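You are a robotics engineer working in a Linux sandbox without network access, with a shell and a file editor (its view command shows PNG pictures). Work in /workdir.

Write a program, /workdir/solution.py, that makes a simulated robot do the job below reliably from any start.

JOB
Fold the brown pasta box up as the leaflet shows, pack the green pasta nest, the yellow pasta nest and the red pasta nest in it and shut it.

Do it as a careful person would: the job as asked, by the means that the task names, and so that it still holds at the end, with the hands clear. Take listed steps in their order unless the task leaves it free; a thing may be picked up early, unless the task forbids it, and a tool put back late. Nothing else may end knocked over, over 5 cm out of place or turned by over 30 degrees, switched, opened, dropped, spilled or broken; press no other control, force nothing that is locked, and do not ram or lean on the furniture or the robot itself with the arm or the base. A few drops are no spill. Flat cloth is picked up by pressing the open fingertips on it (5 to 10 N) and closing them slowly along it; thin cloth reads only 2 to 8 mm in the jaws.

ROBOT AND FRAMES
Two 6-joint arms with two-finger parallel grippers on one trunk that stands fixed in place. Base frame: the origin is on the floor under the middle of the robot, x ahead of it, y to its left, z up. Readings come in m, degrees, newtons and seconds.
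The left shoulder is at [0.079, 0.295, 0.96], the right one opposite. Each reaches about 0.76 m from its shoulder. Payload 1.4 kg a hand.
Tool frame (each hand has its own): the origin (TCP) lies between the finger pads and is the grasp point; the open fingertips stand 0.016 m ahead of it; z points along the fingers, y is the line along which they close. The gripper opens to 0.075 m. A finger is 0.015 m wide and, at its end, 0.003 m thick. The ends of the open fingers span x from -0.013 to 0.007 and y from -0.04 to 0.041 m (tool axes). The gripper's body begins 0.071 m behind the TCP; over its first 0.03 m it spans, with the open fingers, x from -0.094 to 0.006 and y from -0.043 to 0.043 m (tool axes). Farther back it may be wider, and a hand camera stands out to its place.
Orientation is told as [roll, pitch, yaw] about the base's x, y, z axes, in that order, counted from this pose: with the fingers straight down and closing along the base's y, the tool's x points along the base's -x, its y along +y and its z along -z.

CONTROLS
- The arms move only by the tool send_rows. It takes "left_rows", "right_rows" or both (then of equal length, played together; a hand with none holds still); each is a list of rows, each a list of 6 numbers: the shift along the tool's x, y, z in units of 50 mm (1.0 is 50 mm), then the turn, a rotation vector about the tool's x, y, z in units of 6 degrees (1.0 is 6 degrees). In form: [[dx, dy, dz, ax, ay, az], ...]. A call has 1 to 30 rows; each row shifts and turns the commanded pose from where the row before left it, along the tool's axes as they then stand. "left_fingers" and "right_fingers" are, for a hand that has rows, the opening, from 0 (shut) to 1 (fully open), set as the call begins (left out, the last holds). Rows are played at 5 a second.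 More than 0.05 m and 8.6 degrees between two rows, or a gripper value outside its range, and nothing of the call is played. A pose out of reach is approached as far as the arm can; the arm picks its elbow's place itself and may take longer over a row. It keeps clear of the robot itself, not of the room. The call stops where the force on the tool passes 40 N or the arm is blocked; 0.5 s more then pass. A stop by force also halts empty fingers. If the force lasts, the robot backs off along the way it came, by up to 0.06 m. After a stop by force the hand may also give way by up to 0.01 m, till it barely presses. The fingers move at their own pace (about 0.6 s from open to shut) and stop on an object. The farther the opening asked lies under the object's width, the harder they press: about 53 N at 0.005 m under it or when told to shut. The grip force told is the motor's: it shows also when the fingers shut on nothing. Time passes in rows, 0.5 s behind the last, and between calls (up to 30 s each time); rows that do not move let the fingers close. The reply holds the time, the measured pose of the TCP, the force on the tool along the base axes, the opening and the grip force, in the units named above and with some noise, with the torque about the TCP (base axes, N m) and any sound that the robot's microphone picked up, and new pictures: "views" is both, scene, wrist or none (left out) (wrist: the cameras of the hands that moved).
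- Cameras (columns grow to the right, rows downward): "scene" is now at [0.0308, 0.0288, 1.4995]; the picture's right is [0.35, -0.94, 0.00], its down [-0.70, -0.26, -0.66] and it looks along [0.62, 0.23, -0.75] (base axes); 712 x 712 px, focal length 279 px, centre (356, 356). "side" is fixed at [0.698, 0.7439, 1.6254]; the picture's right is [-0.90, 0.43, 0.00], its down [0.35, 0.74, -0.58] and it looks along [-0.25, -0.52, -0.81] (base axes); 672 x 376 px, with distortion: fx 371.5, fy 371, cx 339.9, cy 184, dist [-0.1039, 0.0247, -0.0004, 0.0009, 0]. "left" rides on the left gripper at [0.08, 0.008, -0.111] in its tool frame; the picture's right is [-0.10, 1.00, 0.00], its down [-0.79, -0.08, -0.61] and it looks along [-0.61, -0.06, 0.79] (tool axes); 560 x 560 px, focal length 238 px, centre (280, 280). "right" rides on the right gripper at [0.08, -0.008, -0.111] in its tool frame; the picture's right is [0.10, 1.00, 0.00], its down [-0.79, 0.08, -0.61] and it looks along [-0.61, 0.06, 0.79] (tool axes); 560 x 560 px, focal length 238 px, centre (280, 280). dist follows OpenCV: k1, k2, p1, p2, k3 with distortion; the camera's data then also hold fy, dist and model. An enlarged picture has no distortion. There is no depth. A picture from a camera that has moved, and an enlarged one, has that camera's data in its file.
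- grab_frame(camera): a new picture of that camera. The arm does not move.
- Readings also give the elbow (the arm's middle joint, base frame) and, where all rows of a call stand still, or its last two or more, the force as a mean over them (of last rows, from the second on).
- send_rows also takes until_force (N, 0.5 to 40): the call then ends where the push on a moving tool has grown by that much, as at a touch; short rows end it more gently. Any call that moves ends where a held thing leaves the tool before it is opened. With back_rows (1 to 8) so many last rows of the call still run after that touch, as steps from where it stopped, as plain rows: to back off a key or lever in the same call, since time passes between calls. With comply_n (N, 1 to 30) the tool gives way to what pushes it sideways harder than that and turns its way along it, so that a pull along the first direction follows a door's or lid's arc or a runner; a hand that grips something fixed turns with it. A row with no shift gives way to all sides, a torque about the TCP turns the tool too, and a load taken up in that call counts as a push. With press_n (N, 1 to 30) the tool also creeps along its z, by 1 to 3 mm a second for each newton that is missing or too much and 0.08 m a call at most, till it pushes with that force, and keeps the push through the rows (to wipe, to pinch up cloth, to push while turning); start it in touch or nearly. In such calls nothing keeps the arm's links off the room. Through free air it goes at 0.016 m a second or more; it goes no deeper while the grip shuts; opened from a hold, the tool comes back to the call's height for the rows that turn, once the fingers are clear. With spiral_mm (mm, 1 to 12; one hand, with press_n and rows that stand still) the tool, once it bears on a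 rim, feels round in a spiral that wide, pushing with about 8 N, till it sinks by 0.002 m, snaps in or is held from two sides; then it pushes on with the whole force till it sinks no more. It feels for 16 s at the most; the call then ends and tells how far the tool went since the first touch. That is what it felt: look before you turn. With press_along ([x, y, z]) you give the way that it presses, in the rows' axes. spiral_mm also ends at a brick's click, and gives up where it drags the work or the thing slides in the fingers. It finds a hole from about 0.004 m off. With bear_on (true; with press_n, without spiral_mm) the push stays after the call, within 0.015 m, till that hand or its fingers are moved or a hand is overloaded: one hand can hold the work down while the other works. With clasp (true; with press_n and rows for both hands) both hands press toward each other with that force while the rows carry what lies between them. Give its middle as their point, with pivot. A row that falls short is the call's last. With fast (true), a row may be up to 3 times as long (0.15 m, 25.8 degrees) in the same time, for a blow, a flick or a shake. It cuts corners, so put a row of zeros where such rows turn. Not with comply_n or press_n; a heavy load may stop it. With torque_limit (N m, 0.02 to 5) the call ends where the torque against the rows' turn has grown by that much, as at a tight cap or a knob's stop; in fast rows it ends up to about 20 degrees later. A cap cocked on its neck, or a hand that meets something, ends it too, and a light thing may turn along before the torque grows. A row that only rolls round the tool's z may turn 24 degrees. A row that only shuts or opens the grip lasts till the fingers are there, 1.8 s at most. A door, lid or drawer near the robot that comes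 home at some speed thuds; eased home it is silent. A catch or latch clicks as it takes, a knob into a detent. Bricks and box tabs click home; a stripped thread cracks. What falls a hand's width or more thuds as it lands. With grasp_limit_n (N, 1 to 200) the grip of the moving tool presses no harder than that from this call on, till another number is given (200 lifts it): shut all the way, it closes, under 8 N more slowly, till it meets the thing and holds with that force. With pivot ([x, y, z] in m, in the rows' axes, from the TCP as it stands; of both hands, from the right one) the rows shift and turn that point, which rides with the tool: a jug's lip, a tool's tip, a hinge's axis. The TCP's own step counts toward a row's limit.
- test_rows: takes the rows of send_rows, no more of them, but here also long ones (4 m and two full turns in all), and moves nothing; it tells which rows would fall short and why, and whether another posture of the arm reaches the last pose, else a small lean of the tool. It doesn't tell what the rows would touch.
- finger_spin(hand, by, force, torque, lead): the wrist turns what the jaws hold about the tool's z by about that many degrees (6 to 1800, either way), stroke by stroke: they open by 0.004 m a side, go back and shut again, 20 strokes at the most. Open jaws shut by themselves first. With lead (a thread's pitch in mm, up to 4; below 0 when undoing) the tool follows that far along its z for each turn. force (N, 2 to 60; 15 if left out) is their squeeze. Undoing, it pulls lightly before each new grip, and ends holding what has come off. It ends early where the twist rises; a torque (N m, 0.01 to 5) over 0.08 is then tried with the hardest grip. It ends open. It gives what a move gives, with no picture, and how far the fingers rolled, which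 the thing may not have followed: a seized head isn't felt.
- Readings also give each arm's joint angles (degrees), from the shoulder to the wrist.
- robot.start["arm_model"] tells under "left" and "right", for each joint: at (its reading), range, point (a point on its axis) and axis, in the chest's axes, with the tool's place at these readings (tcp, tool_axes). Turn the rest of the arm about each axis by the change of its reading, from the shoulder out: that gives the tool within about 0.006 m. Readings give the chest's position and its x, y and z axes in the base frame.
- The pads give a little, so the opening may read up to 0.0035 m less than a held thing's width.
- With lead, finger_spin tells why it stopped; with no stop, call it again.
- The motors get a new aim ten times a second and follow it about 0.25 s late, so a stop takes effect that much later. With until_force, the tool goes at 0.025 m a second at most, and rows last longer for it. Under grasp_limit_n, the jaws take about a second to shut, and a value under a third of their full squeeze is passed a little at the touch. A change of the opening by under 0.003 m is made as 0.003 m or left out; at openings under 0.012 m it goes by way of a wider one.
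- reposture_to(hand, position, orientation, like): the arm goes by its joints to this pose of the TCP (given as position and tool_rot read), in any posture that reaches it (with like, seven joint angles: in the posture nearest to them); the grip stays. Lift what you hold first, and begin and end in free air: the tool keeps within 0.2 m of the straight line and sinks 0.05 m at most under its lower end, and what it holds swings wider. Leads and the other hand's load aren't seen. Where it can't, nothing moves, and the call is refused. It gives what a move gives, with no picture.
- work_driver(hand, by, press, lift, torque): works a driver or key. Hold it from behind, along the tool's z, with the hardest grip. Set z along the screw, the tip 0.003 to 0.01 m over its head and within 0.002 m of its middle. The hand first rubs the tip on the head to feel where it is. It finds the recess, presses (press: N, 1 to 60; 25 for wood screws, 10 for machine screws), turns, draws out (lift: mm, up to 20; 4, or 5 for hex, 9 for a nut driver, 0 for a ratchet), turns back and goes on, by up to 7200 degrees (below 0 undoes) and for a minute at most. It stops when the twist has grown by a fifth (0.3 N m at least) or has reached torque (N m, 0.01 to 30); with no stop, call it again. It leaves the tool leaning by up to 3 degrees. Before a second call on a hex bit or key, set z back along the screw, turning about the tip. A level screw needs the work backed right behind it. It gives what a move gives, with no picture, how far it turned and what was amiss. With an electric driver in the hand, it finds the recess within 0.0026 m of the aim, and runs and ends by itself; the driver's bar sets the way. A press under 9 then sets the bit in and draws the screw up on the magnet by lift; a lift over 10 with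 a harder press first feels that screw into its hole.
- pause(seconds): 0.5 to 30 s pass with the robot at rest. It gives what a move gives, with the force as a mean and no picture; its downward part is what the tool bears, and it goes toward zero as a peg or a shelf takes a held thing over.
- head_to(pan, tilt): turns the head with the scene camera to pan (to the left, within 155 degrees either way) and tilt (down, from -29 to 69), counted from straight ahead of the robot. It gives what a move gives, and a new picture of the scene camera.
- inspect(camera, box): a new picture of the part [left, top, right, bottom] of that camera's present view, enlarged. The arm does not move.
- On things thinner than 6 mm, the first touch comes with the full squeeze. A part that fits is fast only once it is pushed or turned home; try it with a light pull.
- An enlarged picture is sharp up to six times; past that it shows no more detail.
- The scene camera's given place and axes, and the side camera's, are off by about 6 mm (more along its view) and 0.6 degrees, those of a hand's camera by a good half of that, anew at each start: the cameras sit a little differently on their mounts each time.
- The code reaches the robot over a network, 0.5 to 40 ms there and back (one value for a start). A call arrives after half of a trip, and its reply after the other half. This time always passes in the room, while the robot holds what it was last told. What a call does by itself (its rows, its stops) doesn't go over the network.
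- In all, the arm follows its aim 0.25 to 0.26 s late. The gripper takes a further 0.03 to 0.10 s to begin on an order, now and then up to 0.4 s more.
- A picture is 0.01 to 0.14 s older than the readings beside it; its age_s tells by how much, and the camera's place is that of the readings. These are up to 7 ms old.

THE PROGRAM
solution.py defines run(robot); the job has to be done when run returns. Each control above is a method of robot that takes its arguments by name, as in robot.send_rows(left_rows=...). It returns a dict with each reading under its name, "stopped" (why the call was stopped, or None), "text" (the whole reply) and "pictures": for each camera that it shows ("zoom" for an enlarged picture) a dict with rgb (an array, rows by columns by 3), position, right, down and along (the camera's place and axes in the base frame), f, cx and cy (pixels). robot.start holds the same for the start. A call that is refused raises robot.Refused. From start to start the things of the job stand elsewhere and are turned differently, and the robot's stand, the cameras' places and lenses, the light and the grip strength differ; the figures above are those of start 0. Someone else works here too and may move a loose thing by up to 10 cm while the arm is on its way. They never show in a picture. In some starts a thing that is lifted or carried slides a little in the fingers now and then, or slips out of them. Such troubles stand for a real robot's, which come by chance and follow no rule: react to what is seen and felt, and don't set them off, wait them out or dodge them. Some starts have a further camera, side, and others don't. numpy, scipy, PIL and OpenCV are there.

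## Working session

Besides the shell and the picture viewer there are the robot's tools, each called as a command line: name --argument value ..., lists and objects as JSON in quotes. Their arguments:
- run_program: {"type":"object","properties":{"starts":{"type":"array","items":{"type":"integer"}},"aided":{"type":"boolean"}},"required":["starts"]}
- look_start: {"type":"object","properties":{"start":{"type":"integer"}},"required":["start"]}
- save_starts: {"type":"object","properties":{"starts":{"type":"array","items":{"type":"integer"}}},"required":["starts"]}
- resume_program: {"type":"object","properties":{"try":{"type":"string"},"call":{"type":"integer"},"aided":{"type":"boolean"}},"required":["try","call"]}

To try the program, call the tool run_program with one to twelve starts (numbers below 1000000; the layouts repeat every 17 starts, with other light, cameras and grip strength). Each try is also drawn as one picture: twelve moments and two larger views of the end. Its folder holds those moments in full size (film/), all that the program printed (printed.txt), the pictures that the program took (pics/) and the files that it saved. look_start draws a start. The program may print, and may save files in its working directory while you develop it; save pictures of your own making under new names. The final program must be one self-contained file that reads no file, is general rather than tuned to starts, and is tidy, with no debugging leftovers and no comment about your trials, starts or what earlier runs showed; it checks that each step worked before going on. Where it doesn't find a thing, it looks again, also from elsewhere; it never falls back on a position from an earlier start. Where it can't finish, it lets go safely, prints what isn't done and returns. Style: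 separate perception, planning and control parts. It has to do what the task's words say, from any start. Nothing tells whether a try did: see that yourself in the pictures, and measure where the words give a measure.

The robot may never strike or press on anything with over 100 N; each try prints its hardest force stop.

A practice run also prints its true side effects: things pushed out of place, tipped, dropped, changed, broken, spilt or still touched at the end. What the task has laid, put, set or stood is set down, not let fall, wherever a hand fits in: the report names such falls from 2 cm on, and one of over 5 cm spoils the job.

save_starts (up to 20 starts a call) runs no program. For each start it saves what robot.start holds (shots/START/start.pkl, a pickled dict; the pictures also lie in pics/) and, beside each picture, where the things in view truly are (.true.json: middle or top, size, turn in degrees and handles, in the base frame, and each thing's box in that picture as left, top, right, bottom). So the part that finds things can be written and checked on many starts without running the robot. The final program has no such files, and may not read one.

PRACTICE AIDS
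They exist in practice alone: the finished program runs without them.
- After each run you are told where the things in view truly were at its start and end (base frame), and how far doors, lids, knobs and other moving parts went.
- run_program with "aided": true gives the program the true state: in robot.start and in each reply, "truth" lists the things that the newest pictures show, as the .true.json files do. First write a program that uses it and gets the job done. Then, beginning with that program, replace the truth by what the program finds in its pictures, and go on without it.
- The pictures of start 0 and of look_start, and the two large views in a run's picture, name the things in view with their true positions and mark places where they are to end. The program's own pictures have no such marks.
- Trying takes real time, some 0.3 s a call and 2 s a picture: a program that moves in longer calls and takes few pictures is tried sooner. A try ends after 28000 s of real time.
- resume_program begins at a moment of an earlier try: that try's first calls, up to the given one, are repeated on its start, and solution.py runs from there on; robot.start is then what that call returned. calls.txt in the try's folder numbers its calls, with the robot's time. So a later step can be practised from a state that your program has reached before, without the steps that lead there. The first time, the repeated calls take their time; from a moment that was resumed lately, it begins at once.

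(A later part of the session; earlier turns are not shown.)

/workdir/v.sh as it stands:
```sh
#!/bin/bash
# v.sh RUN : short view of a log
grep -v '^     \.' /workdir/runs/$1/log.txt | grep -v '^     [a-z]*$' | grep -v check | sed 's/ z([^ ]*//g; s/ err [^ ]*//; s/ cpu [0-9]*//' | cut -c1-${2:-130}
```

```bash
cd /workdir; for s in 14 9; do echo ==== $s; ./v.sh 063_start$s 220 | awk '/== 7/{p=1} p' ; done
```

```text
==== 14
== 7 the front wall t=384
  PLAN lug:l0.0 313,218 59
  LOOK #174 t=409 q=0.34 @316,218,59 []: L=72 R=79 lf=78 rf=78 lb=93 rb=88
  PLAN hold:r1.2 nudge:l0.1 push:l0.2
  LOOK #191 t=454 q=0.33 @322,220,59 [F=-3 T=4 I=-3]: L=72 R=79 lf=78 rf=78 lb=93 rb=88 T=49 I=3
  PLAN hold:l1.3 hoist:r0.5
  LOOK #205 t=490 q=0.30 @322,218,59 [F=-3 T=3]: L=72 R=76 lf=78 rf=78 lb=93 rb=88 F=45 T=49 I=2
  PLAN lug:r0.1 322,218 59
  LOOK #214 t=513 q=0.30 @322,217,59 []: L=78 R=76 lf=78 rf=78 lb=93 rb=88 F=43 T=49 I=2
  PLAN hold:l0.1 roll:r0.4
   STOP 236 stopped in row 3 (right hand): the held thing left the tool; the commanded pose is now the
  LOOK #244 t=566 q=0.31 @323,217,59 [T=19 I=-25]: L=88 R=88 lf=90 rf=90 lb=93 rb=88 F=90 T=70 I=105
  PLAN click:l0.0
  LOOK #252 t=580 q=0.31 @322,217,59 [T=16 I=-15]: L=88 R=88 lf=90 rf=90 lb=93 rb=88 F=89 T=71 I=103
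  PLAN click:l0.0
  LOOK #260 t=594 q=0.30 @321,218,59 [T=18 I=-10]: L=88 R=88 lf=90 rf=90 lb=93 rb=88 F=89 T=72 I=101
  PLAN click:l0.0
  LOOK #268 t=608 q=0.30 @320,218,59 [T=17 I=-8]: L=88 R=88 lf=90 rf=90 lb=93 rb=88 F=89 T=73 I=99
  PLAN click:l0.0
  LOOK #276 t=622 q=0.29 @319,218,59 [T=15 I=-7]: L=88 R=88 lf=90 rf=90 lb=93 rb=88 F=89 T=74 I=97
  PLAN click:l0.0
  LOOK #284 t=636 q=0.29 @317,218,59 [T=14 I=-4]: L=88 R=88 lf=90 rf=90 lb=93 rb=88 F=89 T=76 I=94
  PLAN click:l0.0
  LOOK #296 t=650 q=0.21 @315,219,58 [lf=9 rf=11 lb=-6 F=43 T=40 I=35]: L=83 R=83 lf=82 rf=82 lb=93 rb=88 F=53 T=53 I=57
TROUBLE it does not stay folded
  withdraw
==== 9
== 7 the front wall t=465
  PLAN lug:l0.0 369,30 45
  LOOK #198 t=500 q=0.34 @375,32,45 []: L=78 R=71 lf=78 rf=79 lb=92 rb=96 T=1 I=1
  PLAN lug:l0.0 375,32 30
  LOOK #207 t=529 q=0.38 @378,35,31 [L=-3]: L=78 R=71 lf=78 rf=79 lb=92 rb=96 T=1 I=1
  PLAN hold:l1.5 nudge:r0.4 push:r0.2
  LOOK #224 t=571 q=0.36 @380,33,31 [T=3]: L=77 R=71 lf=78 rf=79 lb=92 rb=96 T=47 I=1
  PLAN hold:l0.7 hoist:r0.0
  LOOK #238 t=610 q=0.36 @382,31,31 [lw=-3]: L=74 R=71 lf=78 rf=80 lb=92 rb=96 F=42 T=48
  PLAN lug:l0.0 382,31 31
  LOOK #247 t=629 q=0.36 @384,33,32 [L=-3 lw=-3]: L=78 R=71 lf=78 rf=80 lb=92 rb=96 F=40 T=48
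  PLAN lug:l0.0 384,33 32
  LOOK #256 t=647 q=0.37 @383,32,32 [lw=-3]: L=77 R=79 lf=78 rf=80 lb=92 rb=96 F=39 T=48
  PLAN hold:l0.0 roll:r0.0
  LOOK #280 t=690 q=0.35 @383,32,32 [T=13 I=5 lw=-4]: L=88 R=88 lf=90 rf=90 lb=92 rb=96 F=90 T=76 I=102
  PLAN click:r0.1
   !! heard: click, click
  LOOK #287 t=705 q=0.38 @383,32,32 [T=9 I=-9 lw=-3]: L=89 R=89 lf=90 rf=90 lb=92 rb=96 F=90 T=81 I=98
== 8 the back wall t=705
  PLAN hold:r0.4 nudge:l0.7
  LOOK #305 t=743 q=0.36 @384,32,32 [lw=-4]: L=89 R=89 lf=90 rf=90 lb=92 rb=96 F=90 T=81 I=98 P=27
  PLAN lug:l0.0 424,32 32
  LOOK #314 t=763 q=0.38 @422,35,33 []: L=89 R=89 lf=90 rf=90 lb=92 rb=96 F=90 T=81 I=98 P=27
  PLAN hold:r0.4 push:l1.4
  LOOK #325 t=799 q=0.29 @420,35,33 [I=3 B=3 D=-3]: L=89 R=89 lf=90 rf=90 lb=92 rb=96 F=90 T=81 I=98 B=39 D=7 P=28
  PLAN hold:r0.1 lay:l0.0
  LOOK #336 t=830 q=0.36 @419,34,33 [L=5 R=-3 B=4 D=-3 lw=4]: L=89 R=89 lf=90 rf=90 lb=92 rb=96 F=90 T=81 I=98 B=3 D=3 P=28
== 9 the left wing t=830
  PLAN lug:r0.0 499,34 33
  LOOK #345 t=859 q=0.37 @498,34,33 [L=3 B=3 D=-3]: L=89 R=89 lf=90 rf=90 lb=92 rb=96 F=90 T=81 I=98 B=4 D=3 P=28
  PLAN hold:l0.5 nudge:r1.4 push:r0.3 set:r0.1
  LOOK #367 t=916 q=0.35 @498,34,33 []: L=89 R=89 lf=90 rf=90 lb=92 rb=96 F=90 T=81 I=98 B=4 D=3 P=28 lw=94
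== 10 the right wing t=916
  PLAN hold:r0.7 nudge:l0.0 push:l0.1 set:l0.0
  LOOK #388 t=967 q=0.35 @498,34,33 [P=3 rw=31]: L=89 R=89 lf=90 rf=90 lb=92 rb=96 F=90 T=81 I=98 B=5 D=3 P=28 lw=94 rw=92
== 11 the flap t=967
  PLAN hold:r0.3 push:l0.0
  LOOK #398 t=992 q=0.30 @497,34,33 []: L=89 R=89 lf=90 rf=90 lb=92 rb=96 F=90 T=81 I=98 B=5 D=4 P=50 lw=94 rw=92
== 12 raising the lid t=992
  PLAN hold:r0.6 set:l0.0
  LOOK #410 t=1030 q=0.29 @498,34,33 [I=3 B=-46]: L=89 R=89 lf=90 rf=90 lb=92 rb=96 F=90 T=81 I=98 B=91 D=7 P=50 lw=94 rw=92
== 13 packing the green nest t=1030
  PLAN carry:r2.0
  MISHAP the green nest is not where it was
  withdraw
  LOST
  LOOK #419 t=1043 q=0.30 @498,34,33 []: L=89 R=89 lf=90 rf=90 lb=92 rb=96 F=90 T=81 I=98 B=91 D=7 P=50 lw=94 rw=92
  NESTS #420 yellow 595,-269,756 red 531,-206,756 err 0,-0,0; green 633,-327,756 err 1,-1,0;
  PLAN lug:r0.6 458,34 33
  MISHAP the box is not where it was
  withdraw
  LOST
  LOOK #430 t=1063 q=0.30 @498,34,33 [B=48]: L=89 R=89 lf=90 rf=90 lb=92 rb=96 F=90 T=81 I=98 B=43 D=7 P=50 lw=94 rw=92
  PLAN carry:r0.6
    nest off [ 1.4 -7.7 -9. ]
  LOOK #440 t=1097 q=0.24 @499,35,33 [I=3]: L=89 R=89 lf=90 rf=90 lb=92 rb=96 F=90 T=81 I=98 B=43 D=7 P=50 lw=94 rw=92
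  NESTS #442 yellow 595,-269,756 red 530,-206,756 err -1,-0,0; green 33,-12 err -1,1,-0;
== 14 packing the yellow nest t=1097
  PLAN carry:r0.3
    nest off [-6.1 -5.4  0. ]
  LOOK #452 t=1126 q=0.25 @499,35,33 [I=3]: L=89 R=89 lf=90 rf=90 lb=92 rb=96 F=90 T=81 I=98 B=43 D=7 P=50 lw=94 rw=92
  NESTS #454 yellow 461,-204,756 red 531,-206,756 err 0,-0,0; green 33,-12 err -1,1,-0;
  PLAN carry:r0.3
  MISHAP the yellow nest is not where it was
  withdraw
  LOOK #459 t=1135 q=0.25 @499,35,33 [I=3]: L=89 R=89 lf=90 rf=90 lb=92 rb=96 F=90 T=81 I=98 B=43 D=7 P=50 lw=94 rw=92
  NESTS #461 yellow 461,-205,756 red 531,-206,756 err 0,-0,0; green 33,-12 err -1,1,-0;
  PLAN carry:r0.3
  MISHAP the yellow nest is not where it was
  withdraw
  LOOK #466 t=1144 q=0.25 @499,34,33 [I=3]: L=89 R=89 lf=90 rf=90 lb=92 rb=96 F=90 T=81 I=98 B=43 D=7 P=50 lw=94 rw=92
  NESTS #468 yellow 461,-204,756 red 531,-206,756 err 0,-0,0; green 33,-12 err -2,1,-0;
  PLAN carry:r0.7
  MISHAP the yellow nest is not where it was
  withdraw
  LOOK #473 t=1154 q=0.25 @499,35,33 [I=3]: L=89 R=89 lf=90 rf=90 lb=92 rb=96 F=90 T=81 I=98 B=43 D=7 P=50 lw=94 rw=92
  NESTS #475 yellow 461,-205,756 red 531,-206,756 err 0,-0,0; green 33,-12 err -1,1,-0;
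  PLAN carry:r0.4
  MISHAP the yellow nest is not where it was
  withdraw
  LOOK #480 t=1163 q=0.25 @499,35,33 [I=3]: L=89 R=89 lf=90 rf=90 lb=92 rb=96 F=90 T=81 I=98 B=43 D=7 P=50 lw=94 rw=92
  NESTS #482 yellow 461,-205,756 red 531,-206,756 err 0,-0,0; green 33,-12 err -1,1,-0;
  PLAN carry:r0.6
  MISHAP the yellow nest is not where it was
  withdraw
  LOOK #487 t=1172 q=0.25 @499,35,33 [I=3]: L=89 R=89 lf=90 rf=90 lb=92 rb=96 F=90 T=81 I=98 B=43 D=7 P=50 lw=94 rw=92
  NESTS #489 yellow 461,-205,756 red 531,-206,756 err 0,-0,0; green 33,-12 err -1,1,-0;
  PLAN carry:r0.4
  MISHAP the yellow nest is not where it was
  withdraw
  LOOK #494 t=1182 q=0.25 @499,35,33 [I=3]: L=89 R=89 lf=90 rf=90 lb=92 rb=96 F=90 T=81 I=98 B=43 D=7 P=50 lw=94 rw=92
  NESTS #496 yellow 461,-204,756 red 531,-207,756 err 0,-1,0; green 33,-12 err -1,1,-0;
TROUBLE the nest is not in the box
  withdraw
```

```bash
cd /workdir; cat src/i_job.py src/h_hands.py
```

```text
# ======================================================================================
# The job
# ======================================================================================

SIDES = ['left side', 'right side']
EARS = {'left front ear': (136, 68), 'right front ear': (136, 68), 'left back ear': (160, 88), 'right back ear': (160, 88)}
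WINGS = ['left wing', 'right wing']


class Job:
    """Goes through the leaflet, and looks at the result of each step before the next."""

    def __init__(self, robot):
        self.hands = Hands(robot)
        self.eyes = Eyes(self.hands)
        self.table, self.quality, self.loose = None, 0.0, {}

    @property
    def box(self):
        return self.hands.box

    def angle(self, name):
        return self.box.angles[name]

    def steps(self):
        step = functools.partial
        return [('finding the blank', self.prepare),
                *((f'the {name}', step(self.fold, name, side_ways, 140, 72, 140)) for name in SIDES),
                *((f'the {name}', step(self.fold, name, ear_ways, *EARS[name], 172)) for name in EARS),
                ('the front wall', self.front_wall),
                ('the back wall', self.crease_back_wall),
                *((f'the {name}', step(self.fold, name, wing_ways, 157, 87, 170)) for name in WINGS),
                ('the flap', self.flap),
                ('raising the lid', self.raise_lid),
                *((f'packing the {colour} nest', step(self.pack, colour)) for colour in NEST_HUES),
                ('shutting the lid', self.shut)]

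    # Looking

    def prepare(self):
        """Finds the blank, the table and the nests, and how far the arms truly stand from their readings."""
        hands, eyes = self.hands, self.eyes
        hands.go({hand: Arm.REST for hand in HANDS}, FAST)
        for _ in range(3):
            head, hands.box = eyes.find_blank()
            self.chart_table()
            sightings = []
            for hand in HANDS:
                for q in hands.planner.lookouts(hand, self.box, 8, hands.outline(other(hand))):
                    hands.travel(hand, q, FULL_GAP)
                    sightings.append(Sighting(eyes.from_hand(hand), hands.arms[hand], hands.read(hand), hands.aims[hand]))
                hands.park()
            if agreement(eyes.zoom(self.box.rim(), 45), Box(head.view.frame @ head.relative))[0] > 0.6 * head.quality:
                hands.box, eyes.error = survey(hands.arms, head, sightings, self.box)
                self.quality = head.quality
                self.chart_table()
                self.look_for_nests()
                return
        raise Trouble('the blank does not lie still')

    def chart_table(self):
        self.table = Table(self.eyes.whole(), self.box)
        self.hands.planner = Planner(self.hands.arms, self.table)

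    def look(self, worked=()):
        self.hands.park()
        self.hands.box, self.quality = self.eyes.find_box(self.box, worked)

    def look_for_nests(self):
        hints = [(place(block.frame, (*block.outline.mean(0), 0)), np.ptp(block.outline, axis=0).max() / 2 + 50) for block in self.table.low[:1]]
        hints += [(self.box.frame[:3, 3], 130)] * (self.angle('inner wall') > 45)
        found = self.eyes.find_nests(self.table, self.box, hints)
        packed = {colour: place(inverse(self.box.frame), foot)[:2] for colour, foot in found.items() if in_box(self.box, foot)}
        self.hands.box = self.box.holding(packed)
        self.loose = {colour: foot for colour, foot in found.items() if colour not in packed}
        self.mind_nests()

    def mind_nests(self, but=None):
        self.hands.planner.nests = [nest_block(foot) for colour, foot in self.loose.items() if colour != but]

    def check_box(self):
        if agreement(self.eyes.zoom(self.box.rim(), 24), self.box)[0] < 0.5 * self.quality:
            raise Mishap('the box is not where it was')

    def check_nest(self, colour, hand):
        """How far the nest stands from where it was seen before."""
        foot = self.loose[colour]
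        seen = nests_in(self.eyes.from_hand(hand), self.table, self.box, foot, 70).get(colour)
        if seen is None or np.linalg.norm(seen - foot) > 12:
            raise Mishap(f'the {colour} nest is not where it was')
        return seen - foot

    # Working

    def attempt(self, plan, worked=(), check=None):
        """Makes the strokes of a plan as far as they go, and looks at what has come of them."""
        hands, before = self.hands, self.box
        try:
            hands.perform(plan, check or self.check_box)
            hands.park()
            went_well = True
        except Mishap:
            hands.withdraw()
            went_well = False
        self.look(worked)
        changed = np.abs(self.box.rim() - before.rim()).max() > 8 or went_well and not worked
        hands.planner.failures = 0 if changed else hands.planner.failures + 1

    def arrange(self, ways):
        """A plan for the ways, after the box has been moved to where the arms can carry one out."""
        good = 2.5
        for _ in range(5):
            found = self.hands.planner.placing(self.box, ways, good)
            if found is None:
                break
            _, move, plan = found
            if move is None:
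                return plan
            self.attempt([move])
            good = max(good, sum(stroke.cost for stroke in plan))
        raise Trouble('the arms cannot get at it')

    def work(self, ways, worked, **values):
        self.attempt(self.arrange(functools.partial(ways, **values)), worked)

    def until(self, done, ways, worked, **values):
        for _ in range(6):
            if not done():
                self.work(ways, worked, **values)
        if not done():
            raise Trouble('it does not stay folded')

    def fold(self, name, ways, top, least, limit):
        """Folds a panel to top, and farther up to the limit, till it keeps the least angle."""
        parent = PANELS[name].parent
        worked = [(parent, name)] if parent in SIDES else [tuple(LID[:2]), (name,)] if parent == 'lid' else [(name,)]
        for _ in range(5):
            if self.angle(name) >= least:
                return
            self.work(ways, worked, name=name, top=top)
            if self.angle(name) > 60:
                top = min(top + max(least + 3 - self.angle(name), 0) / KEPT, limit)
        if self.angle(name) < least - 4:
            raise Trouble('it does not stay folded')

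    def front_wall(self):
        worked = [tuple(FRONT[:2])]
        self.until(lambda: self.angle('wall top') + self.angle('inner wall') > 38, top_ways, worked)
        for _ in range(4):
            self.until(lambda: self.angle('front wall') > 30, front_ways, worked)
            for name in SIDES:
                if self.angle(name) < 76:
                    self.work(prop_ways, [], name=name)
            self.work(roll_ways, [tuple(FRONT[::2])] + [(name,) for name in SIDES])
            if sum(map(self.angle, FRONT)) > 250:
                return self.until(lambda: self.hands.clicks >= 2, click_ways, [])
        raise Trouble('the inner wall does not go down')

    def crease_back_wall(self):
        """Folds the back wall up and lays it back, so that the wings and the flap can be folded against the table."""
        worked = [tuple(LID[:2]), ('flap',)]
        self.until(lambda: self.angle('flap') > 12, flap_ways, [('flap',)], top=112)
        self.until(lambda: self.angle('back wall') > 25, back_ways, worked, manner='push')
        self.until(lambda: self.angle('back wall') < 15, lay_ways, worked)

    def flap(self):
        self.until(lambda: self.angle('flap') > 44, flap_ways, [tuple(LID[:2]), ('flap',)], top=112)

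    def raise_lid(self):
        self.until(lambda: self.angle('back wall') > 34, back_ways, [tuple(LID[:2])], manner='set')

    def pack(self, colour):
        for _ in range(7):
            if colour in self.box.nests:
                return
            if colour in self.loose:
                self.attempt(self.plan_carry(colour), check=functools.partial(self.check_nest, colour))
            self.look_for_nests()
        raise Trouble('the nest is not in the box')

    def plan_carry(self, colour):
        """A plan that packs the nest, or first brings it nearer."""
        self.mind_nests(but=colour)
        planner, foot = self.hands.planner, self.loose[colour]
        packing = functools.partial(packing_ways, foot=foot)
        plan = planner.plan(self.box, packing)
        if planner.remoteness(foot) < 600 or plan and plan[0].cost < 2.5:
            return self.arrange(packing)
        ends = planner.depots(foot, self.box)
        for short in (0, 5, 9):
            if plan := ends and planner.plan(self.box, functools.partial(fetching_ways, foot=foot, ends=ends, short=short)):
                return plan
        raise Trouble('the nest is out of reach')

    def shut(self):
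        self.until(lambda: self.angle('back wall') + self.angle('lid') > 172, shutting_ways, [tuple(LID[:2]), ('flap',)])

    def let_go(self):
        if self.table is not None:
            self.hands.withdraw()
            with contextlib.suppress(Mishap):
                self.hands.park()


def run(robot):
    job = Job(robot)
    steps = job.steps()
    for done, (_, step) in enumerate(steps):
        try:
            step()
        except (Trouble, Mishap, robot.Refused) as trouble:
            job.let_go()
            print(f'Stopped, as {trouble}. Not done:', ', '.join(name for name, _ in steps[done:]))
            return
    print('The nests are packed and the box is shut.')


# ======================================================================================
# Control: the strokes
# ======================================================================================

class Hands(Rig):
    """Makes the planned strokes, and the free moves between them, round the box as it is thought to be."""

    def __init__(self, robot):
        super().__init__(robot)
        self.planner = self.box = None
        self.sink = -1.0

    # Free moves

    def go(self, paths, pace=STEADY, gaps=None, **options):
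        if not self.play(paths, pace, gaps, **options):
            raise Mishap(self.reply['stopped'] or 'a pose is out of reach')

    def jaws(self, hand, gap, force=200, rest=2):
        self.play({hand: self.aims[hand]}, gaps={hand: gap}, rest=rest, grasp_limit_n=force)

    def shift(self, hand, by, pace=STEADY):
        """Takes the load off the hand and moves it straight on."""
        arm, q = self.arms[hand], self.joints(hand)
        self.go({hand: arm.aim(np.array([q, arm.solve(pose(by) @ arm.tool(q))]))}, pace)

    def way(self, hand, goal, gap, beside):
        way = self.planner.route(hand, self.joints(hand), goal, max(gap, self.gap(hand)), self.box, beside)
        if way is None:
            raise Mishap(f'the {hand} hand finds no way')
        return way

    def travel(self, hand, goal, gap):
        way = self.way(hand, goal, gap, self.outline(other(hand)))
        self.go({hand: self.arms[hand].aim(way[1:])}, FAST, {hand: gap}, grasp_limit_n=200)

    def approach(self, stroke, by, gap=None):
        self.travel(stroke.hand, stroke.arm.solve(pose(by) @ stroke.tools[0]), gap or stroke.gap)

    def park(self):
        """Takes both arms out of the head's view, at the same time if they keep well apart."""
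        away = [hand for hand in HANDS if np.abs(self.joints(hand) - Arm.REST).max() > 0.05]
        away.sort(key=lambda hand: -self.tool(hand)[2, 3])
        ways, shares = {}, np.linspace(0, 1, 25)
        for hand in away:
            beside = self.arms[other(hand)].outline(Arm.REST, FULL_GAP) if ways else self.outline(other(hand))
            ways[hand] = self.way(hand, Arm.REST, 0, beside)
        swept = [self.arms[hand].outline(resample(shares, np.linspace(0, 1, len(way)), way), FULL_GAP) for hand, way in ways.items()]
        together = len(swept) == 2 and min(map(apart, *swept)) > 15
        for hands in [away] if together else [[hand] for hand in away]:
            self.go({hand: self.arms[hand].aim(ways[hand][1:]) for hand in hands}, FAST)

    def withdraw(self):
        """Lets go of the card and lifts both hands off it, whatever they were at."""
        for hand in HANDS:
            arm, tool = self.arms[hand], self.tool(hand)
            if place(tool, TIP * Z)[2] < self.planner.table.height + 150:
                if 1.5 < self.gap(hand) < 60:
                    self.jaws(hand, self.gap(hand) + 12)
                self.play({hand: arm.aim(np.array([arm.solve(pose(by) @ tool) for by in (4 * Z, 25 * Z - 30 * tool[:3, 2])]))})

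    # Strokes of one hand while the other holds the box

    def perform(self, plan, check):
        """Makes the strokes of a plan. The check is called just before the first touch."""
        first, *works = plan
        getattr(self, '_' + first.manner)(first, *works, check=check)

    def _hold(self, hold, *works, check):
        box, self.sink = self.box, -1.0
        self.approach(hold, 10 * Z)
        check()
        self.go({hold.hand: np.vstack([hold.aims(0), hold.aims()[-1]])}, 6)
        for work in works:
            self.box = work.boxes[0]
            getattr(self, '_' + work.manner)(work, hold)
            self.box, box = self.box.folded(work.after), box.folded(work.after)
        self.go({hold.hand: np.vstack([hold.aims(0)[-1], hold.aims(0, 12 * Z)[::-1]])})
        self.box = box

    def along(self, work, hold, steps, pace, load=1.0, shift=(0, 0, 0)):
        """Plays steps of a stroke, while the holding hand leans against its push."""
        steps = list(steps)
        against = 0.7 * load * work.forces[steps] * [1, 1, 0]
        self.go({work.hand: work.aims(load, shift + self.sink * Z)[steps],
                 hold.hand: hold.arm.aim(hold.joints[[-1] * len(steps)], hold.forces[-1] - against, hold.spot)}, pace)

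    def _lift(self, work, hold):
        """Sets the fingertips on the table, against the panel's edge, and lifts that by friction. Tells how far they slid."""
        hand, arm, out, last = work.hand, work.arm, work.entry, len(work.tools) - 1
        lowest = foremost(work.tools[:1, :3, :3], -Z)[0]
        self.approach(work, 12 * out + 12 * Z)
        self.go({hand: arm.aim(arm.solve(pose(11 * out) @ work.tools[0]), -9 * Z, work.spot)}, SLOW)
        self.sink = np.clip(place(self.tool(hand), lowest)[2] - self.box.frame[2, 3], -7, 5)
        self.go({hand: arm.aim(arm.solve(pose(self.sink * Z) @ work.tools[0]), -4 * Z - 8 * out, work.spot)}, SLOW)
        self.along(work, hold, [0], 8)
        start = place(self.tool(hand), work.spot)
        self.along(work, hold, range(1, last + 1), 6)
        slip = (work.points[-1] - work.points[0] - place(self.tool(hand), work.spot) + start) @ out
        self.along(work, hold, [last], STEADY, 0, 12 * out)
        return slip

    def _nudge(self, work, hold):
        """Each lift that slips off leaves the edge a little higher, and the next one has a better hold."""
        if not any(self._lift(work, hold) < 15 for _ in range(4)):
            raise Mishap('the fingers slip off the edge')

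    def _push(self, work, hold, dwell=0):
        count = len(work.tools)
        self.approach(work, 12 * work.entry + (self.sink + 3) * Z)
        self.along(work, hold, [0], 6, 0, 6 * work.entry)
        self.along(work, hold, range(count), 9 if dwell else 7)
        if dwell:
            self.wait(dwell)
        steps = np.arange(count - 2, count // 3 - 1, -1)
        self.along(work, hold, steps, 14, 0, np.linspace(12, 0, count)[:, None] * work.entry)

    def _set(self, work, hold):
        self._push(work, hold, 4)

    def _hoist(self, work, hold):
        hand, count = work.hand, len(work.tools)
        self.approach(work, -32 * work.tools[0, :3, 2])
        self.along(work, hold, [0], STEADY)
        self.jaws(hand, 0, 20, 5)
        self.along(work, hold, range(1, count), 7)
        self.wait(3)
        self.along(work, hold, range(count - 2, count // 2 - 1, -1), 9, 0)
        self.jaws(hand, work.gap)
        self.shift(hand, -35 * work.tools[count // 2, :3, 2])

    def _lay(self, work, hold):
        self.approach(work, 12 * Z)
        self.go({work.hand: work.aims()})
        self.wait(4)
        self.go({work.hand: work.aims(0, 8 * Z)[:1:-1]})

    def _roll(self, work, hold):
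        """Rolls the inner wall over the ears, easing off where it sticks so that they slip back, and squeezes it home."""
        def gives(step):
            self.along(work, hold, [step], 6)
            return self.push(hand, work.spot)[2] > -13

        hand, arm, frame = work.hand, work.arm, self.box.frame
        self.approach(work, 10 * work.entry + 5 * Z)
        self.along(work, hold, range(4), 6)
        for _ in range(10):
            if all(map(gives, range(4, len(work.tools)))):
                break
            self.along(work, hold, [3], 6, 0)
        else:
            self.along(work, hold, [2, 1, 0], STEADY, 0, 5 * Z)
            raise Mishap('the inner wall sticks')
        lowest = work.spot * [1, 0, 1]
        foot = place(frame, (place(inverse(frame), work.points[-1])[0], -66, CARD))
        low = arm.aim(arm.solve(held_at(foot, work.tools[-1, :3, :3], lowest)), -5 * Z, lowest)
        for aim, gap, grip in ((self.aims[hand], 28, 45), (low, 28, 45), (low, 0, 45), (low, 0, 5)):
            for _ in range(4):
                if self.play({hand: aim, hold.hand: hold.aims()[-1]}, SLOW, {hand: gap}, rest=3, grasp_limit_n=grip):
                    break
                if 'left the tool' not in self.reply['text']:
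                    raise Mishap('the fingers are blocked')
        self.jaws(hand, 50)
        self.shift(hand, 95 * Z)

    # Strokes of one hand alone

    def _click(self, stroke, check):
        self.approach(stroke, 10 * Z)
        check()
        for load in (0.3, 1, 1.25):
            self.go({stroke.hand: stroke.aims(load)}, SLOW, rest=2)
            if self.clicks >= 2:
                break
        self.shift(stroke.hand, 20 * Z)
        self.box = self.box.folded(stroke.after)

    def _slide(self, stroke, check):
        self.approach(stroke, 10 * Z)
        check()
        self.go({stroke.hand: np.vstack([stroke.aims(0)[0], stroke.aims()])}, 8)
        self.shift(stroke.hand, 14 * Z)
        self.box = stroke.boxes[-1]

    def _lug(self, stroke, check):
        hand = stroke.hand
        self.approach(stroke, -35 * stroke.tools[0, :3, 2])
        check()
        self.go({hand: stroke.aims()[0]})
        self.jaws(hand, 0, 12, 5)
        self.go({hand: stroke.aims()})
        self.box = stroke.boxes[-1].folded(stroke.after)
        self.jaws(hand, stroke.gap)
        self.shift(hand, -40 * stroke.tools[-1, :3, 2])

    def _carry(self, stroke, check):
        """The check tells by how much the nest stands off its place, as the hand's own camera sees it."""
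        hand = stroke.hand
        self.approach(stroke, 40 * Z, FULL_GAP)
        shifts = np.outer(np.arange(len(stroke.tools)) < 2, check(hand))
        aims = stroke.aims(1, shifts)
        self.go({hand: aims[[1, 0]]}, 8)
        self.jaws(hand, 0, 6, 8)
        if not self.holds_nest(hand):
            self.jaws(hand, FULL_GAP)
            raise Mishap('the fingers have missed the nest')
        if self.play({hand: aims[1:-1]}, 16):
            self.set_down(stroke, stroke.tools[-1])
        elif self.holds_nest(hand):
            self.go({hand: aims[1]})
            self.set_down(stroke, pose(shifts[0]) @ stroke.tools[0])

    def holds_nest(self, hand):
        return abs(self.gap(hand) - 2 * NEST_RADIUS) < 12

    def set_down(self, stroke, tool):
        hand, arm = stroke.hand, stroke.arm
        above, low, down = arm.solve(pose(np.outer((45, 8, 0), Z)) @ tool)
        self.play({hand: np.array([arm.aim(low), arm.aim(down, -1.5 * Z, stroke.spot)])}, 6)
        self.jaws(hand, stroke.gap, rest=3)
        self.go({hand: arm.aim(np.array([low, above]))})

    # A stroke of both hands

    def _shut(self, push, back, tuck, check):
        """One hand lays the lid over and holds it just ajar, while the other tucks the flap in. Then it presses the lid home."""
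        self.approach(back, 12 * back.entry)
        check()
        self.go({back.hand: back.aims(0)[0]}, SLOW)
        self.approach(push, 10 * push.entry - 5 * Z)
        self.go({push.hand: push.aims()[:8], back.hand: back.aims()[[0] * 8]}, 10)
        self.box = tuck.boxes[0]
        self.approach(tuck, 12 * tuck.entry)
        for step, pushed in enumerate((7, 7, 7, 7, 7, 8, 9, 10)):
            self.go({tuck.hand: tuck.aims()[step], push.hand: push.aims()[pushed]}, 6)
        self.go({push.hand: push.aims()[11]}, SLOW)
        self.shift(tuck.hand, 30 * tuck.entry + 5 * Z)
        self.go({push.hand: push.aims()[12]}, SLOW)
        self.go({push.hand: push.arm.aim(push.joints[-1], -18 * Z, push.spot)}, SLOW, rest=15)
        self.shift(push.hand, 60 * Z + 30 * push.entry)
        self.box = self.box.folded(push.after)
```

```bash
cd /workdir; cat src/f_steps.py src/g_rig.py
```

```text
# ======================================================================================
# Planning: the steps of the leaflet
# ======================================================================================
# Each function gives the ways to hold the box, then the ways to make each stroke that is still needed.
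# A flat panel is first nudged up by friction on its edge. Then its crease is broken, and at last set by folding it
# far past its place, for it keeps only a little over half of its fold.

FRONT = ['front wall', 'wall top', 'inner wall']
LID = ['back wall', 'lid', 'flap']
LOCKED = dict.fromkeys(FRONT + ['left side', 'right side', 'left front ear', 'right front ear'], 90)
KEPT = 0.58
NUDGE_LEANS = {-14: 0, -10: 0.3}
BREAK_LEANS = {0: 0.4, 8: 0.1, 16: 0}
SET_LEANS = {0: 0.1, 8: 0, 16: 0}
NEST_PLACES = [(-46, -18), (46, -18), (0, 37)]


def bent(box, names, rows):
    return [box.folded(dict(zip(names, row))) for row in np.reshape(rows, (len(rows), -1))]


def edge_points(name, spread):
    panel = PANELS[name]
    edge = panel.crease + panel.outward * panel.length
    return [(*(edge + panel.axis * along)[:2], abs(along) / 120) for along in (-spread, 0, spread)]


def stiff_crease_strokes(box, name, top, depth):
    """The strokes that fold a side or a wing to top."""
    now, lever, points, touched = box.angles[name], PANELS[name].length - 1, edge_points(name, 22), family(name)
    strokes = []
    if now < 6:
        angles = np.array([0, 0, 4, 8, 13, 18, 24, 30])
        lifts = np.r_[-6, (40 + 9 * angles[1:]) / lever]
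        strokes.append(pushing(bent(box, [name], angles), name, points, 0, lifts, 17, NUDGE_LEANS, touched).meant('nudge', {name: 11}))
    if now < 33:
        angles = np.r_[max(now, 9), np.linspace(max(now, 9), 76, 7)]
        lifts = np.interp(angles - angles[0], [0, 19, 53, 67], [0, 390, 390, 280]) / lever
        inward = np.r_[0, np.interp(angles[1:], [10, 50, 76], [9.5, 6.5, 4])]
        strokes.append(pushing(bent(box, [name], angles), name, points, 5.5, lifts, inward, BREAK_LEANS, touched).meant('push', {name: 42}))
    angles = np.linspace(max(now, 42) - 7, top, 8)
    lifts = np.interp(angles - angles[0], [15, 55, 105], [0, 130, 200]) / (lever - depth)
    last = pushing(bent(box, [name], angles), name, points, depth, lifts, 0, SET_LEANS, touched)
    return strokes + [last.meant('set', {name: max(now, KEPT * top - 2)})]


def weak_crease_strokes(box, name, points, top):
    """A nudge for the wall top or the flap, and a push that folds it to top, by the far edge of what hangs on it."""
    touched, now = family(name), max(box.angles[name], 11)
    nudge = pushing(bent(box, [name], [0, 0, 4, 9, 17, 27, 38, 49]), touched[-1], points, 0, [-6, 1, 1.2, 1.6, 2.5, 3.6, 4.5, 4.8],
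                    [14, 14, 14, 14, 14, 13, 11, 9], NUDGE_LEANS, touched)
    push = pushing(bent(box, [name], np.r_[now, np.linspace(now, top, 7)]), touched[-1], points, 7, [0, 0, 2, 4, 4.5, 4, 3, 2.5],
                   [0, 4, 4, 3, 2, 0, 0, 0], BREAK_LEANS, touched)
    return nudge.meant('nudge', {name: 18}), push.meant('push', {name: 52})


def laying_hold(box, chain, name, top, spots, force):
    """Ways to lay a chain of panels flat, and hold it there while the named crease is folded to top."""
    boxes = bent(box, chain, np.outer([1, 0.5, 0], [box.angles[each] for each in chain]))
    return pressing(boxes + [boxes[-1].folded({name: top})], chain[-1], spots, -force * Z)


def side_ways(box, name, top):
    way = PANELS[name].outward[0]
    spots = [(-way * x, y, abs(x - 10) / 150) for x in (-10, 20, 50) for y in (-45, 0, 45)]
    return pressing(bent(box, [name], [0, top]), 'base', spots, -20 * Z), *stiff_crease_strokes(box, name, top, 15)


def ear_ways(box, name, top):
    now, panel = box.angles[name], PANELS[name]
    way, end = np.sign(panel.crease[:2])
    upright, point = box.folded({panel.parent: 88}), (way * 100, end * 115)
    spots = [(x, y, 0) for x in (-45, 0, 45) for y in (-40, 0, 40)] + [(x, -end * y, 0.1) for x in (-45, 0, 45) for y in (110, 160)]
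    strokes = []
    if now < 33:
        angles = np.linspace(0, 80, 7)
        forces = np.interp(angles, [0, 25, 60, 80], [0, 3, 3, 1])
        strokes.append(sweeping(bent(upright, [name], angles), name, point, 16, forces, 4).meant('push', {name: 40}))
    angles = np.linspace(max(now, 45) - 5, top, 9)
    forces = np.interp(angles - angles[0], [0, 35, 115], [0, 1, 2.5])
    strokes.append(sweeping(bent(upright, [name], angles), name, point, 19, forces, 10).meant('set', {name: KEPT * top}))
    return pressing(bent(box, [name], [0, top]), 'base', spots, -12 * Z), *strokes


def top_ways(box):
    """The crease under the wall top is broken while the front wall is held flat, for the ears would give way to its stiffness."""
    flat = box.folded({'front wall': 0, 'wall top': box.angles['wall top'] + box.angles['inner wall'], 'inner wall': 0})
    nudge, push = weak_crease_strokes(flat, 'wall top', [(x, -181, 0.1) for x in (-48, 48)] + edge_points('inner wall', 18), 110)
    spots = [(x, y, (y + 96) / 60) for x in (-70, -14, 0, 14, 70) for y in (-87, -96)]
    return laying_hold(box, FRONT[:1], 'wall top', 110, spots, 19), *[nudge] * (flat.angles['wall top'] < 9), push


def front_ways(box):
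    """The front wall is raised by the inner wall, which is held by its faces."""
    wall, top, inner = (box.angles[name] for name in FRONT)
    walls, slopes = np.linspace(wall, 88, 8), np.linspace(np.clip(wall + top + inner, 68, 100), 124, 8)
    boxes = bent(box, FRONT[:2], np.c_[walls, slopes - walls - inner])
    forces = np.array([shape.panel('front wall')[:3, 2] for shape in boxes]) * np.c_[[0, 3, 4.5, 4.5, 4.5, 4, 3, 2]]
    spots = [(x, y, abs(x) / 150 + max(y - 50, 0) / 150) for x in (-60, -30, 0, 30, 60) for y in (30, 50, 68)]
    hoist = pinching(boxes, 'inner wall', CARD, forces).meant('hoist', {'front wall': 46})
    return pressing(bent(box, FRONT[:1], [0, 90]), 'base', spots, -16 * Z), hoist


def prop_ways(box, name):
    """A side that has sagged as its ears were folded is stood upright again."""
    return None, lugging([box], name, CARD)


def roll_ways(box):
    now, over = np.array([box.angles[name] for name in FRONT]), (87, 82 - box.angles['inner wall'], box.angles['inner wall'])
    shapes = np.vstack([np.linspace(now, over, 4), [(88, 80, inner) for inner in (14, 24, 34, 45, 56)]])
    roll = rolling(bent(box, FRONT, shapes), 'inner wall', -167, -np.c_[[0, 0, 0, 0, 3, 5, 6, 6, 5]] * Z, 62)
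    spots = [(x, y, abs(x) / 150) for x in (-30, 0, 30) for y in (50, 100, 140)]
    return pressing(bent(box, FRONT, [(50, 0, 0), (90, 90, 0)]), 'base', spots, -14 * Z), roll.meant('roll', LOCKED)


def click_ways(box):
    press = pressing([box], 'base', [(x, -73, abs(x) / 100) for x in (-35, 0, 35)], -23 * Z)
    press.tools[..., 2, 3] += WALL + 2
    press.touched, press.dislike = FRONT, 3 * press.dislike + np.abs(press.tools[:, 0, :3, 1] @ box.frame[:3, 1])
    return None, press.meant('click', LOCKED)


def wing_ways(box, name, top):
    way = PANELS[name].outward[0]
    spots = [(-way * x, y, abs(x - 10) / 150) for x in (-10, 20, 50) for y in (160, 195, 230)]
    return laying_hold(box, LID[:2], name, top, spots, 20), *stiff_crease_strokes(box.folded({'back wall': 0, 'lid': 0}), name, top, 10)


def flap_ways(box, top):
    """The flap is nudged if it is flat, and else folded to top."""
    nudge, push = weak_crease_strokes(box.folded({'back wall': 0, 'lid': 0}), 'flap', edge_points('flap', 35), top)
    spots = [(x, y, abs(x) / 150 + (205 - y) / 200) for x in (-35, 0, 35) for y in (160, 180, 205)]
    return laying_hold(box, LID[:2], 'flap', 100, spots, 18), nudge if box.angles['flap'] < 11 else push


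def base_hold(box):
    spots = [(x, y, abs(x) / 150) for x in (-60, -30, 0, 30, 60) for y in (-40, -25)]
    return pressing([box, box.folded({'back wall': 88, 'lid': 27})], 'base', spots, -16 * Z)


def back_ways(box, manner):
    """The back wall is raised, with the lid, by a finger under the flap's edge."""
    wall, lid, flap = (box.angles[name] for name in LID)
    # back wall, lid, how much more the flap bends, and the fingers' lean
    if flap < 35:
        rows = [(5, 3, 2, 33), (11, 8, 4, 37), (19, 15, 6, 40), (28, 24, 8, 41), (38, 32, 8, 41), (50, 32, 8, 40), (62, 30, 8, 38),
                (75, 28, 8, 35), (88, 26, 8, 32)]
    else:
        rows = [(12, 4, 5, 36), (24, 6, 5, 41), (36, 8, 5, 41), (48, 10, 5, 41), (59, 12, 5, 40), (70, 14, 5, 38), (80, 17, 5, 35),
                (90, 22, 5, 32)]
    rows = np.array([(wall, lid, 0, 30)] + [row for row in rows if row[0] + row[1] > wall + lid + 5]) + [0, 0, flap, 0]
    boxes, path, forces = bent(box, LID, rows[:, :3]), [], []
    for shape, lean in zip(boxes, rows[:, 3]):
        frame, fingers = inverse(box.frame) @ shape.panel('flap'), np.array([0, -sind(lean), -cosd(lean)])
        path.append((place(frame, (0, 308.5, 0)) + 9 * (fingers if fingers @ frame[:3, 2] < 0 else -frame[:3, 1]))[1:])
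        forces.append(0.6 * unit([-path[-1][1], path[-1][0] - 76.5]))
    lift = tracing(boxes, path, rows[:, 3], forces, -1, family('back wall'), (-30, 0, 30))
    return base_hold(box), lift.meant(manner, zip(LID, (40, 6)))


def lay_ways(box):
    spots = [(x, y, abs(x) / 100 + (y - 170) / 200) for x in (-30, 0, 30) for y in (170, 190, 220)]
    shapes = np.outer(np.linspace(1, 0, 5), [box.angles[name] for name in LID[:2]])
    return base_hold(box), pressing(bent(box, LID[:2], shapes), 'lid', spots, -4 * Z).meant('lay', zip(LID, (3, 3)))


def packing_ways(box, foot):
    """The free place that is farthest from the robot is filled first, so that the hand need not reach over a nest."""
    free = [place(box.frame, (*spot, CARD)) for spot in NEST_PLACES
            if all(np.linalg.norm(np.subtract(spot, taken)) > 2 * NEST_RADIUS + 3 for taken in box.nests.values())]
    if not free:
        raise Trouble('no place is left in the box')
    ends = [(*end, 1.2 * rank) for rank, end in enumerate(sorted(free, key=lambda end: -np.hypot(*end[:2])))]
    return None, carrying(box, foot, ends, box.frame[2, 3] + WALL + 16, (0, 12, 20, 27, 34, 40, 46)).meant('carry')


def fetching_ways(box, foot, ends, short):
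    return None, carrying(box, foot, ends, foot[2] + 14, (27, 34, 40, 46, 50, 53, 56, 58), short).meant('carry')


def shutting_ways(box):
    """One open hand lays the lid over. The other backs the front wall, and then tucks the flap in behind it."""
    wall, lid, flap = (box.angles[name] for name in LID)
    # back wall, lid, how far up the lid the leading fingertip lies, its force and the fingers' lean
    rows = np.array([(wall - 4, lid - 3, 100, 0, 50), (56, 8, 90, 1, 46), (70, 10, 80, 1.5, 42), (82, 13, 72, 2, 40), (90, 20, 68, 3, 38),
                     (90, 34, 66, 4, 37), (90, 48, 65, 5, 36), (90, 64, 63, 4.5, 35), (90, 69, 62, 6, 35), (90, 74, 61, 11, 35),
                     (90, 80, 60, 16, 34), (90, 86, 60, 16, 31), (90, 90, 60, 12, 28)])
    rows[1:, :2] = np.maximum(rows[1:, :2], rows[0, :2])
    boxes = [shape.folded({'flap': max(flap, 100 * (shape.angles['lid'] > 65))}) for shape in bent(box, LID[:2], rows[:, :2])]
    frames = inverse(box.frame) @ np.array([shape.panel('lid') for shape in boxes])
    path = place(frames, PANELS['lid'].crease * Y) + frames[:, :3, 1] * rows[:, 2:3]
    push = tracing(boxes, path[:, 1:], rows[:, 4], frames[:, 1:3, 2] * rows[:, 3:4], -1, family('back wall'), spins=(-90, 90))
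    leading = np.sign(push.tools[:, 0, :3, 1] @ -box.frame[:3, 1])[:, None] * FULL_GAP / 2 * Y
    push.tools, push.spots, push.gap = push.tools @ pose(-leading)[:, None], push.spots + leading, FULL_GAP
    back = tracing(bent(box, LID[:2], [(90, 30), (90, 50), (90, 64)]), [(-79, 35)] * 3, [0] * 3, [(1.5, 0)] * 3, 1, FRONT,
                   extras={8: 0.2, 16: 0.1, 24: 0, 32: 0, 40: 0.1}, spins=range(-135, 136, 45))
    rows = np.array([(62, flap - 2, 0), (62, max(flap, 66), 1), (62, max(flap, 80), 2), (62, 95, 3.5), (63, 108, 4.5), (67, 108, 4.5),
                     (69, 107, 4.5), (69, 107, 4.5)])
    boxes = bent(box.folded({'back wall': 90}), LID[1:], rows[:, :2])
    path = [place(inverse(box.frame) @ shape.panel('flap'), (0, 308.5, 0))[1:] - [0, 7] for shape in boxes]
    tuck = tracing(boxes, path, [0] * 8, rows[:, 2:] * [1, 0], 1, FRONT + LID, extras={0: 0, 5: 0.05, 10: 0.4},
                   spins=(-100, -90, -80, 80, 90, 100))
    return push.meant('shut', zip(LID, (90, 90, 90))), back, tuck


def moving_ways(box, moved):
    """Ways to bring the box to another place: by a standing wall, or else with a finger on the blank."""
    boxes = [box.at(between(box.frame, moved.frame, share)) for share in np.linspace(0, 1, 5)]
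    ways = [lugging(boxes, name, CARD) for name in ('left side', 'right side') if box.angles[name] > 60]
    if box.angles['inner wall'] > 75:
        ways.append(lugging(boxes, 'front wall', 9.2))
    if not ways and np.allclose(box.frame[:3, :3], moved.frame[:3, :3]):
        spots = [(x, y, np.hypot(x, y - 50) / 100) for x in (-30, 0, 30) for y in (20, 50, 80)]
        ways.append(pressing(boxes, 'base', spots, -6 * Z + 3.5 * unit(moved.frame[:3, 3] - box.frame[:3, 3])).meant('slide'))
    return ways


# ======================================================================================
# Control: the motors
# ======================================================================================

FAST, STEADY, SLOW = 35.0, 12.0, 4.0


class Rig:
    """Moves the arms along paths of motor angles and keeps track of what they were told."""

    def __init__(self, robot):
        self.robot, self.reply = robot, robot.start
        self.arms = {hand: Arm(robot.start, hand) for hand in HANDS}
        self.clicks = 0
        self.aims = {hand: self.read(hand) for hand in HANDS}

    def read(self, hand):
        return self.arms[hand].read_joints(self.reply)

    def joints(self, hand):
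        return self.arms[hand].true_joints(self.read(hand), self.aims[hand])

    def tool(self, hand):
        return self.arms[hand].tool(self.joints(hand))

    def gap(self, hand):
        return self.reply[hand + '_finger_gap'] * 1000

    def outline(self, hand):
        arm, gap = self.arms[hand], self.gap(hand)
        return np.vstack([arm.outline(self.joints(hand), gap), arm.told_outline(self.aims[hand], gap)])

    def wait(self, seconds):
        self.reply = self.robot.pause(seconds=seconds)

    def push(self, hand, spot):
        return self.arms[hand].push(self.read(hand), self.aims[hand], spot)

    def _rows(self, paths, pace):
        """The hands' aims, in step with each other and about pace mm apart."""
        count = max(len(aims) for aims in paths.values())
        share = np.linspace(0, 1, 4 * count + 21)
        fine, cost = {}, 1e-9
        for hand, aims in paths.items():
            aims = np.vstack([self.aims[hand], aims])
            fine[hand] = resample(share, np.linspace(0, 1, len(aims)), aims)
            tools = self.arms[hand].chain.forward(fine[hand])
            steps = untwist(inverse(tools[:-1]) @ tools[1:])
            cost = np.maximum(cost, np.linalg.norm(steps[:, :3], axis=1) / pace)
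            cost = np.maximum(cost, np.degrees(np.linalg.norm(steps[:, 3:], axis=1)) / min(7.5, 0.5 * pace))
        cost = np.r_[0, np.cumsum(cost)]
        marks = np.linspace(0, cost[-1], int(np.ceil(cost[-1])) + 1)[1:]
        return {hand: resample(marks, cost, aims) for hand, aims in fine.items()}

    def play(self, paths, pace=STEADY, gaps=None, rest=0, **options):
        """Sends each hand in paths along its aims. Tells whether they ran to the end."""
        paths = self._rows({hand: np.atleast_2d(aims) for hand, aims in paths.items()}, pace)
        count = max(len(aims) for aims in paths.values()) + rest
        paths = {hand: aims[np.minimum(np.arange(count), len(aims) - 1)] for hand, aims in paths.items()}
        for first in range(0, count, 30):
            call = dict(options)
            for hand, aims in paths.items():
                tools = self.arms[hand].chain.forward(np.vstack([self.aims[hand], aims[first:first + 30]]))
                steps = untwist(inverse(tools[:-1]) @ tools[1:])
                call[hand + '_rows'] = (steps / np.r_[[50] * 3, [np.radians(6)] * 3]).tolist()
                if gaps and hand in gaps:
                    call[hand + '_fingers'] = float(np.clip(gaps[hand] / FULL_GAP, 0, 1))
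            self.reply = self.robot.send_rows(**call)
            self.clicks += self.reply['text'].count('click')
            if self.reply['stopped'] or 'out of reach' in self.reply['text']:
                for hand in (HANDS if self.reply['stopped'] else paths):
                    self.aims[hand] = self.read(hand)
                return False
            for hand, aims in paths.items():
                self.aims[hand] = aims[first:first + 30][-1]
        return True
```

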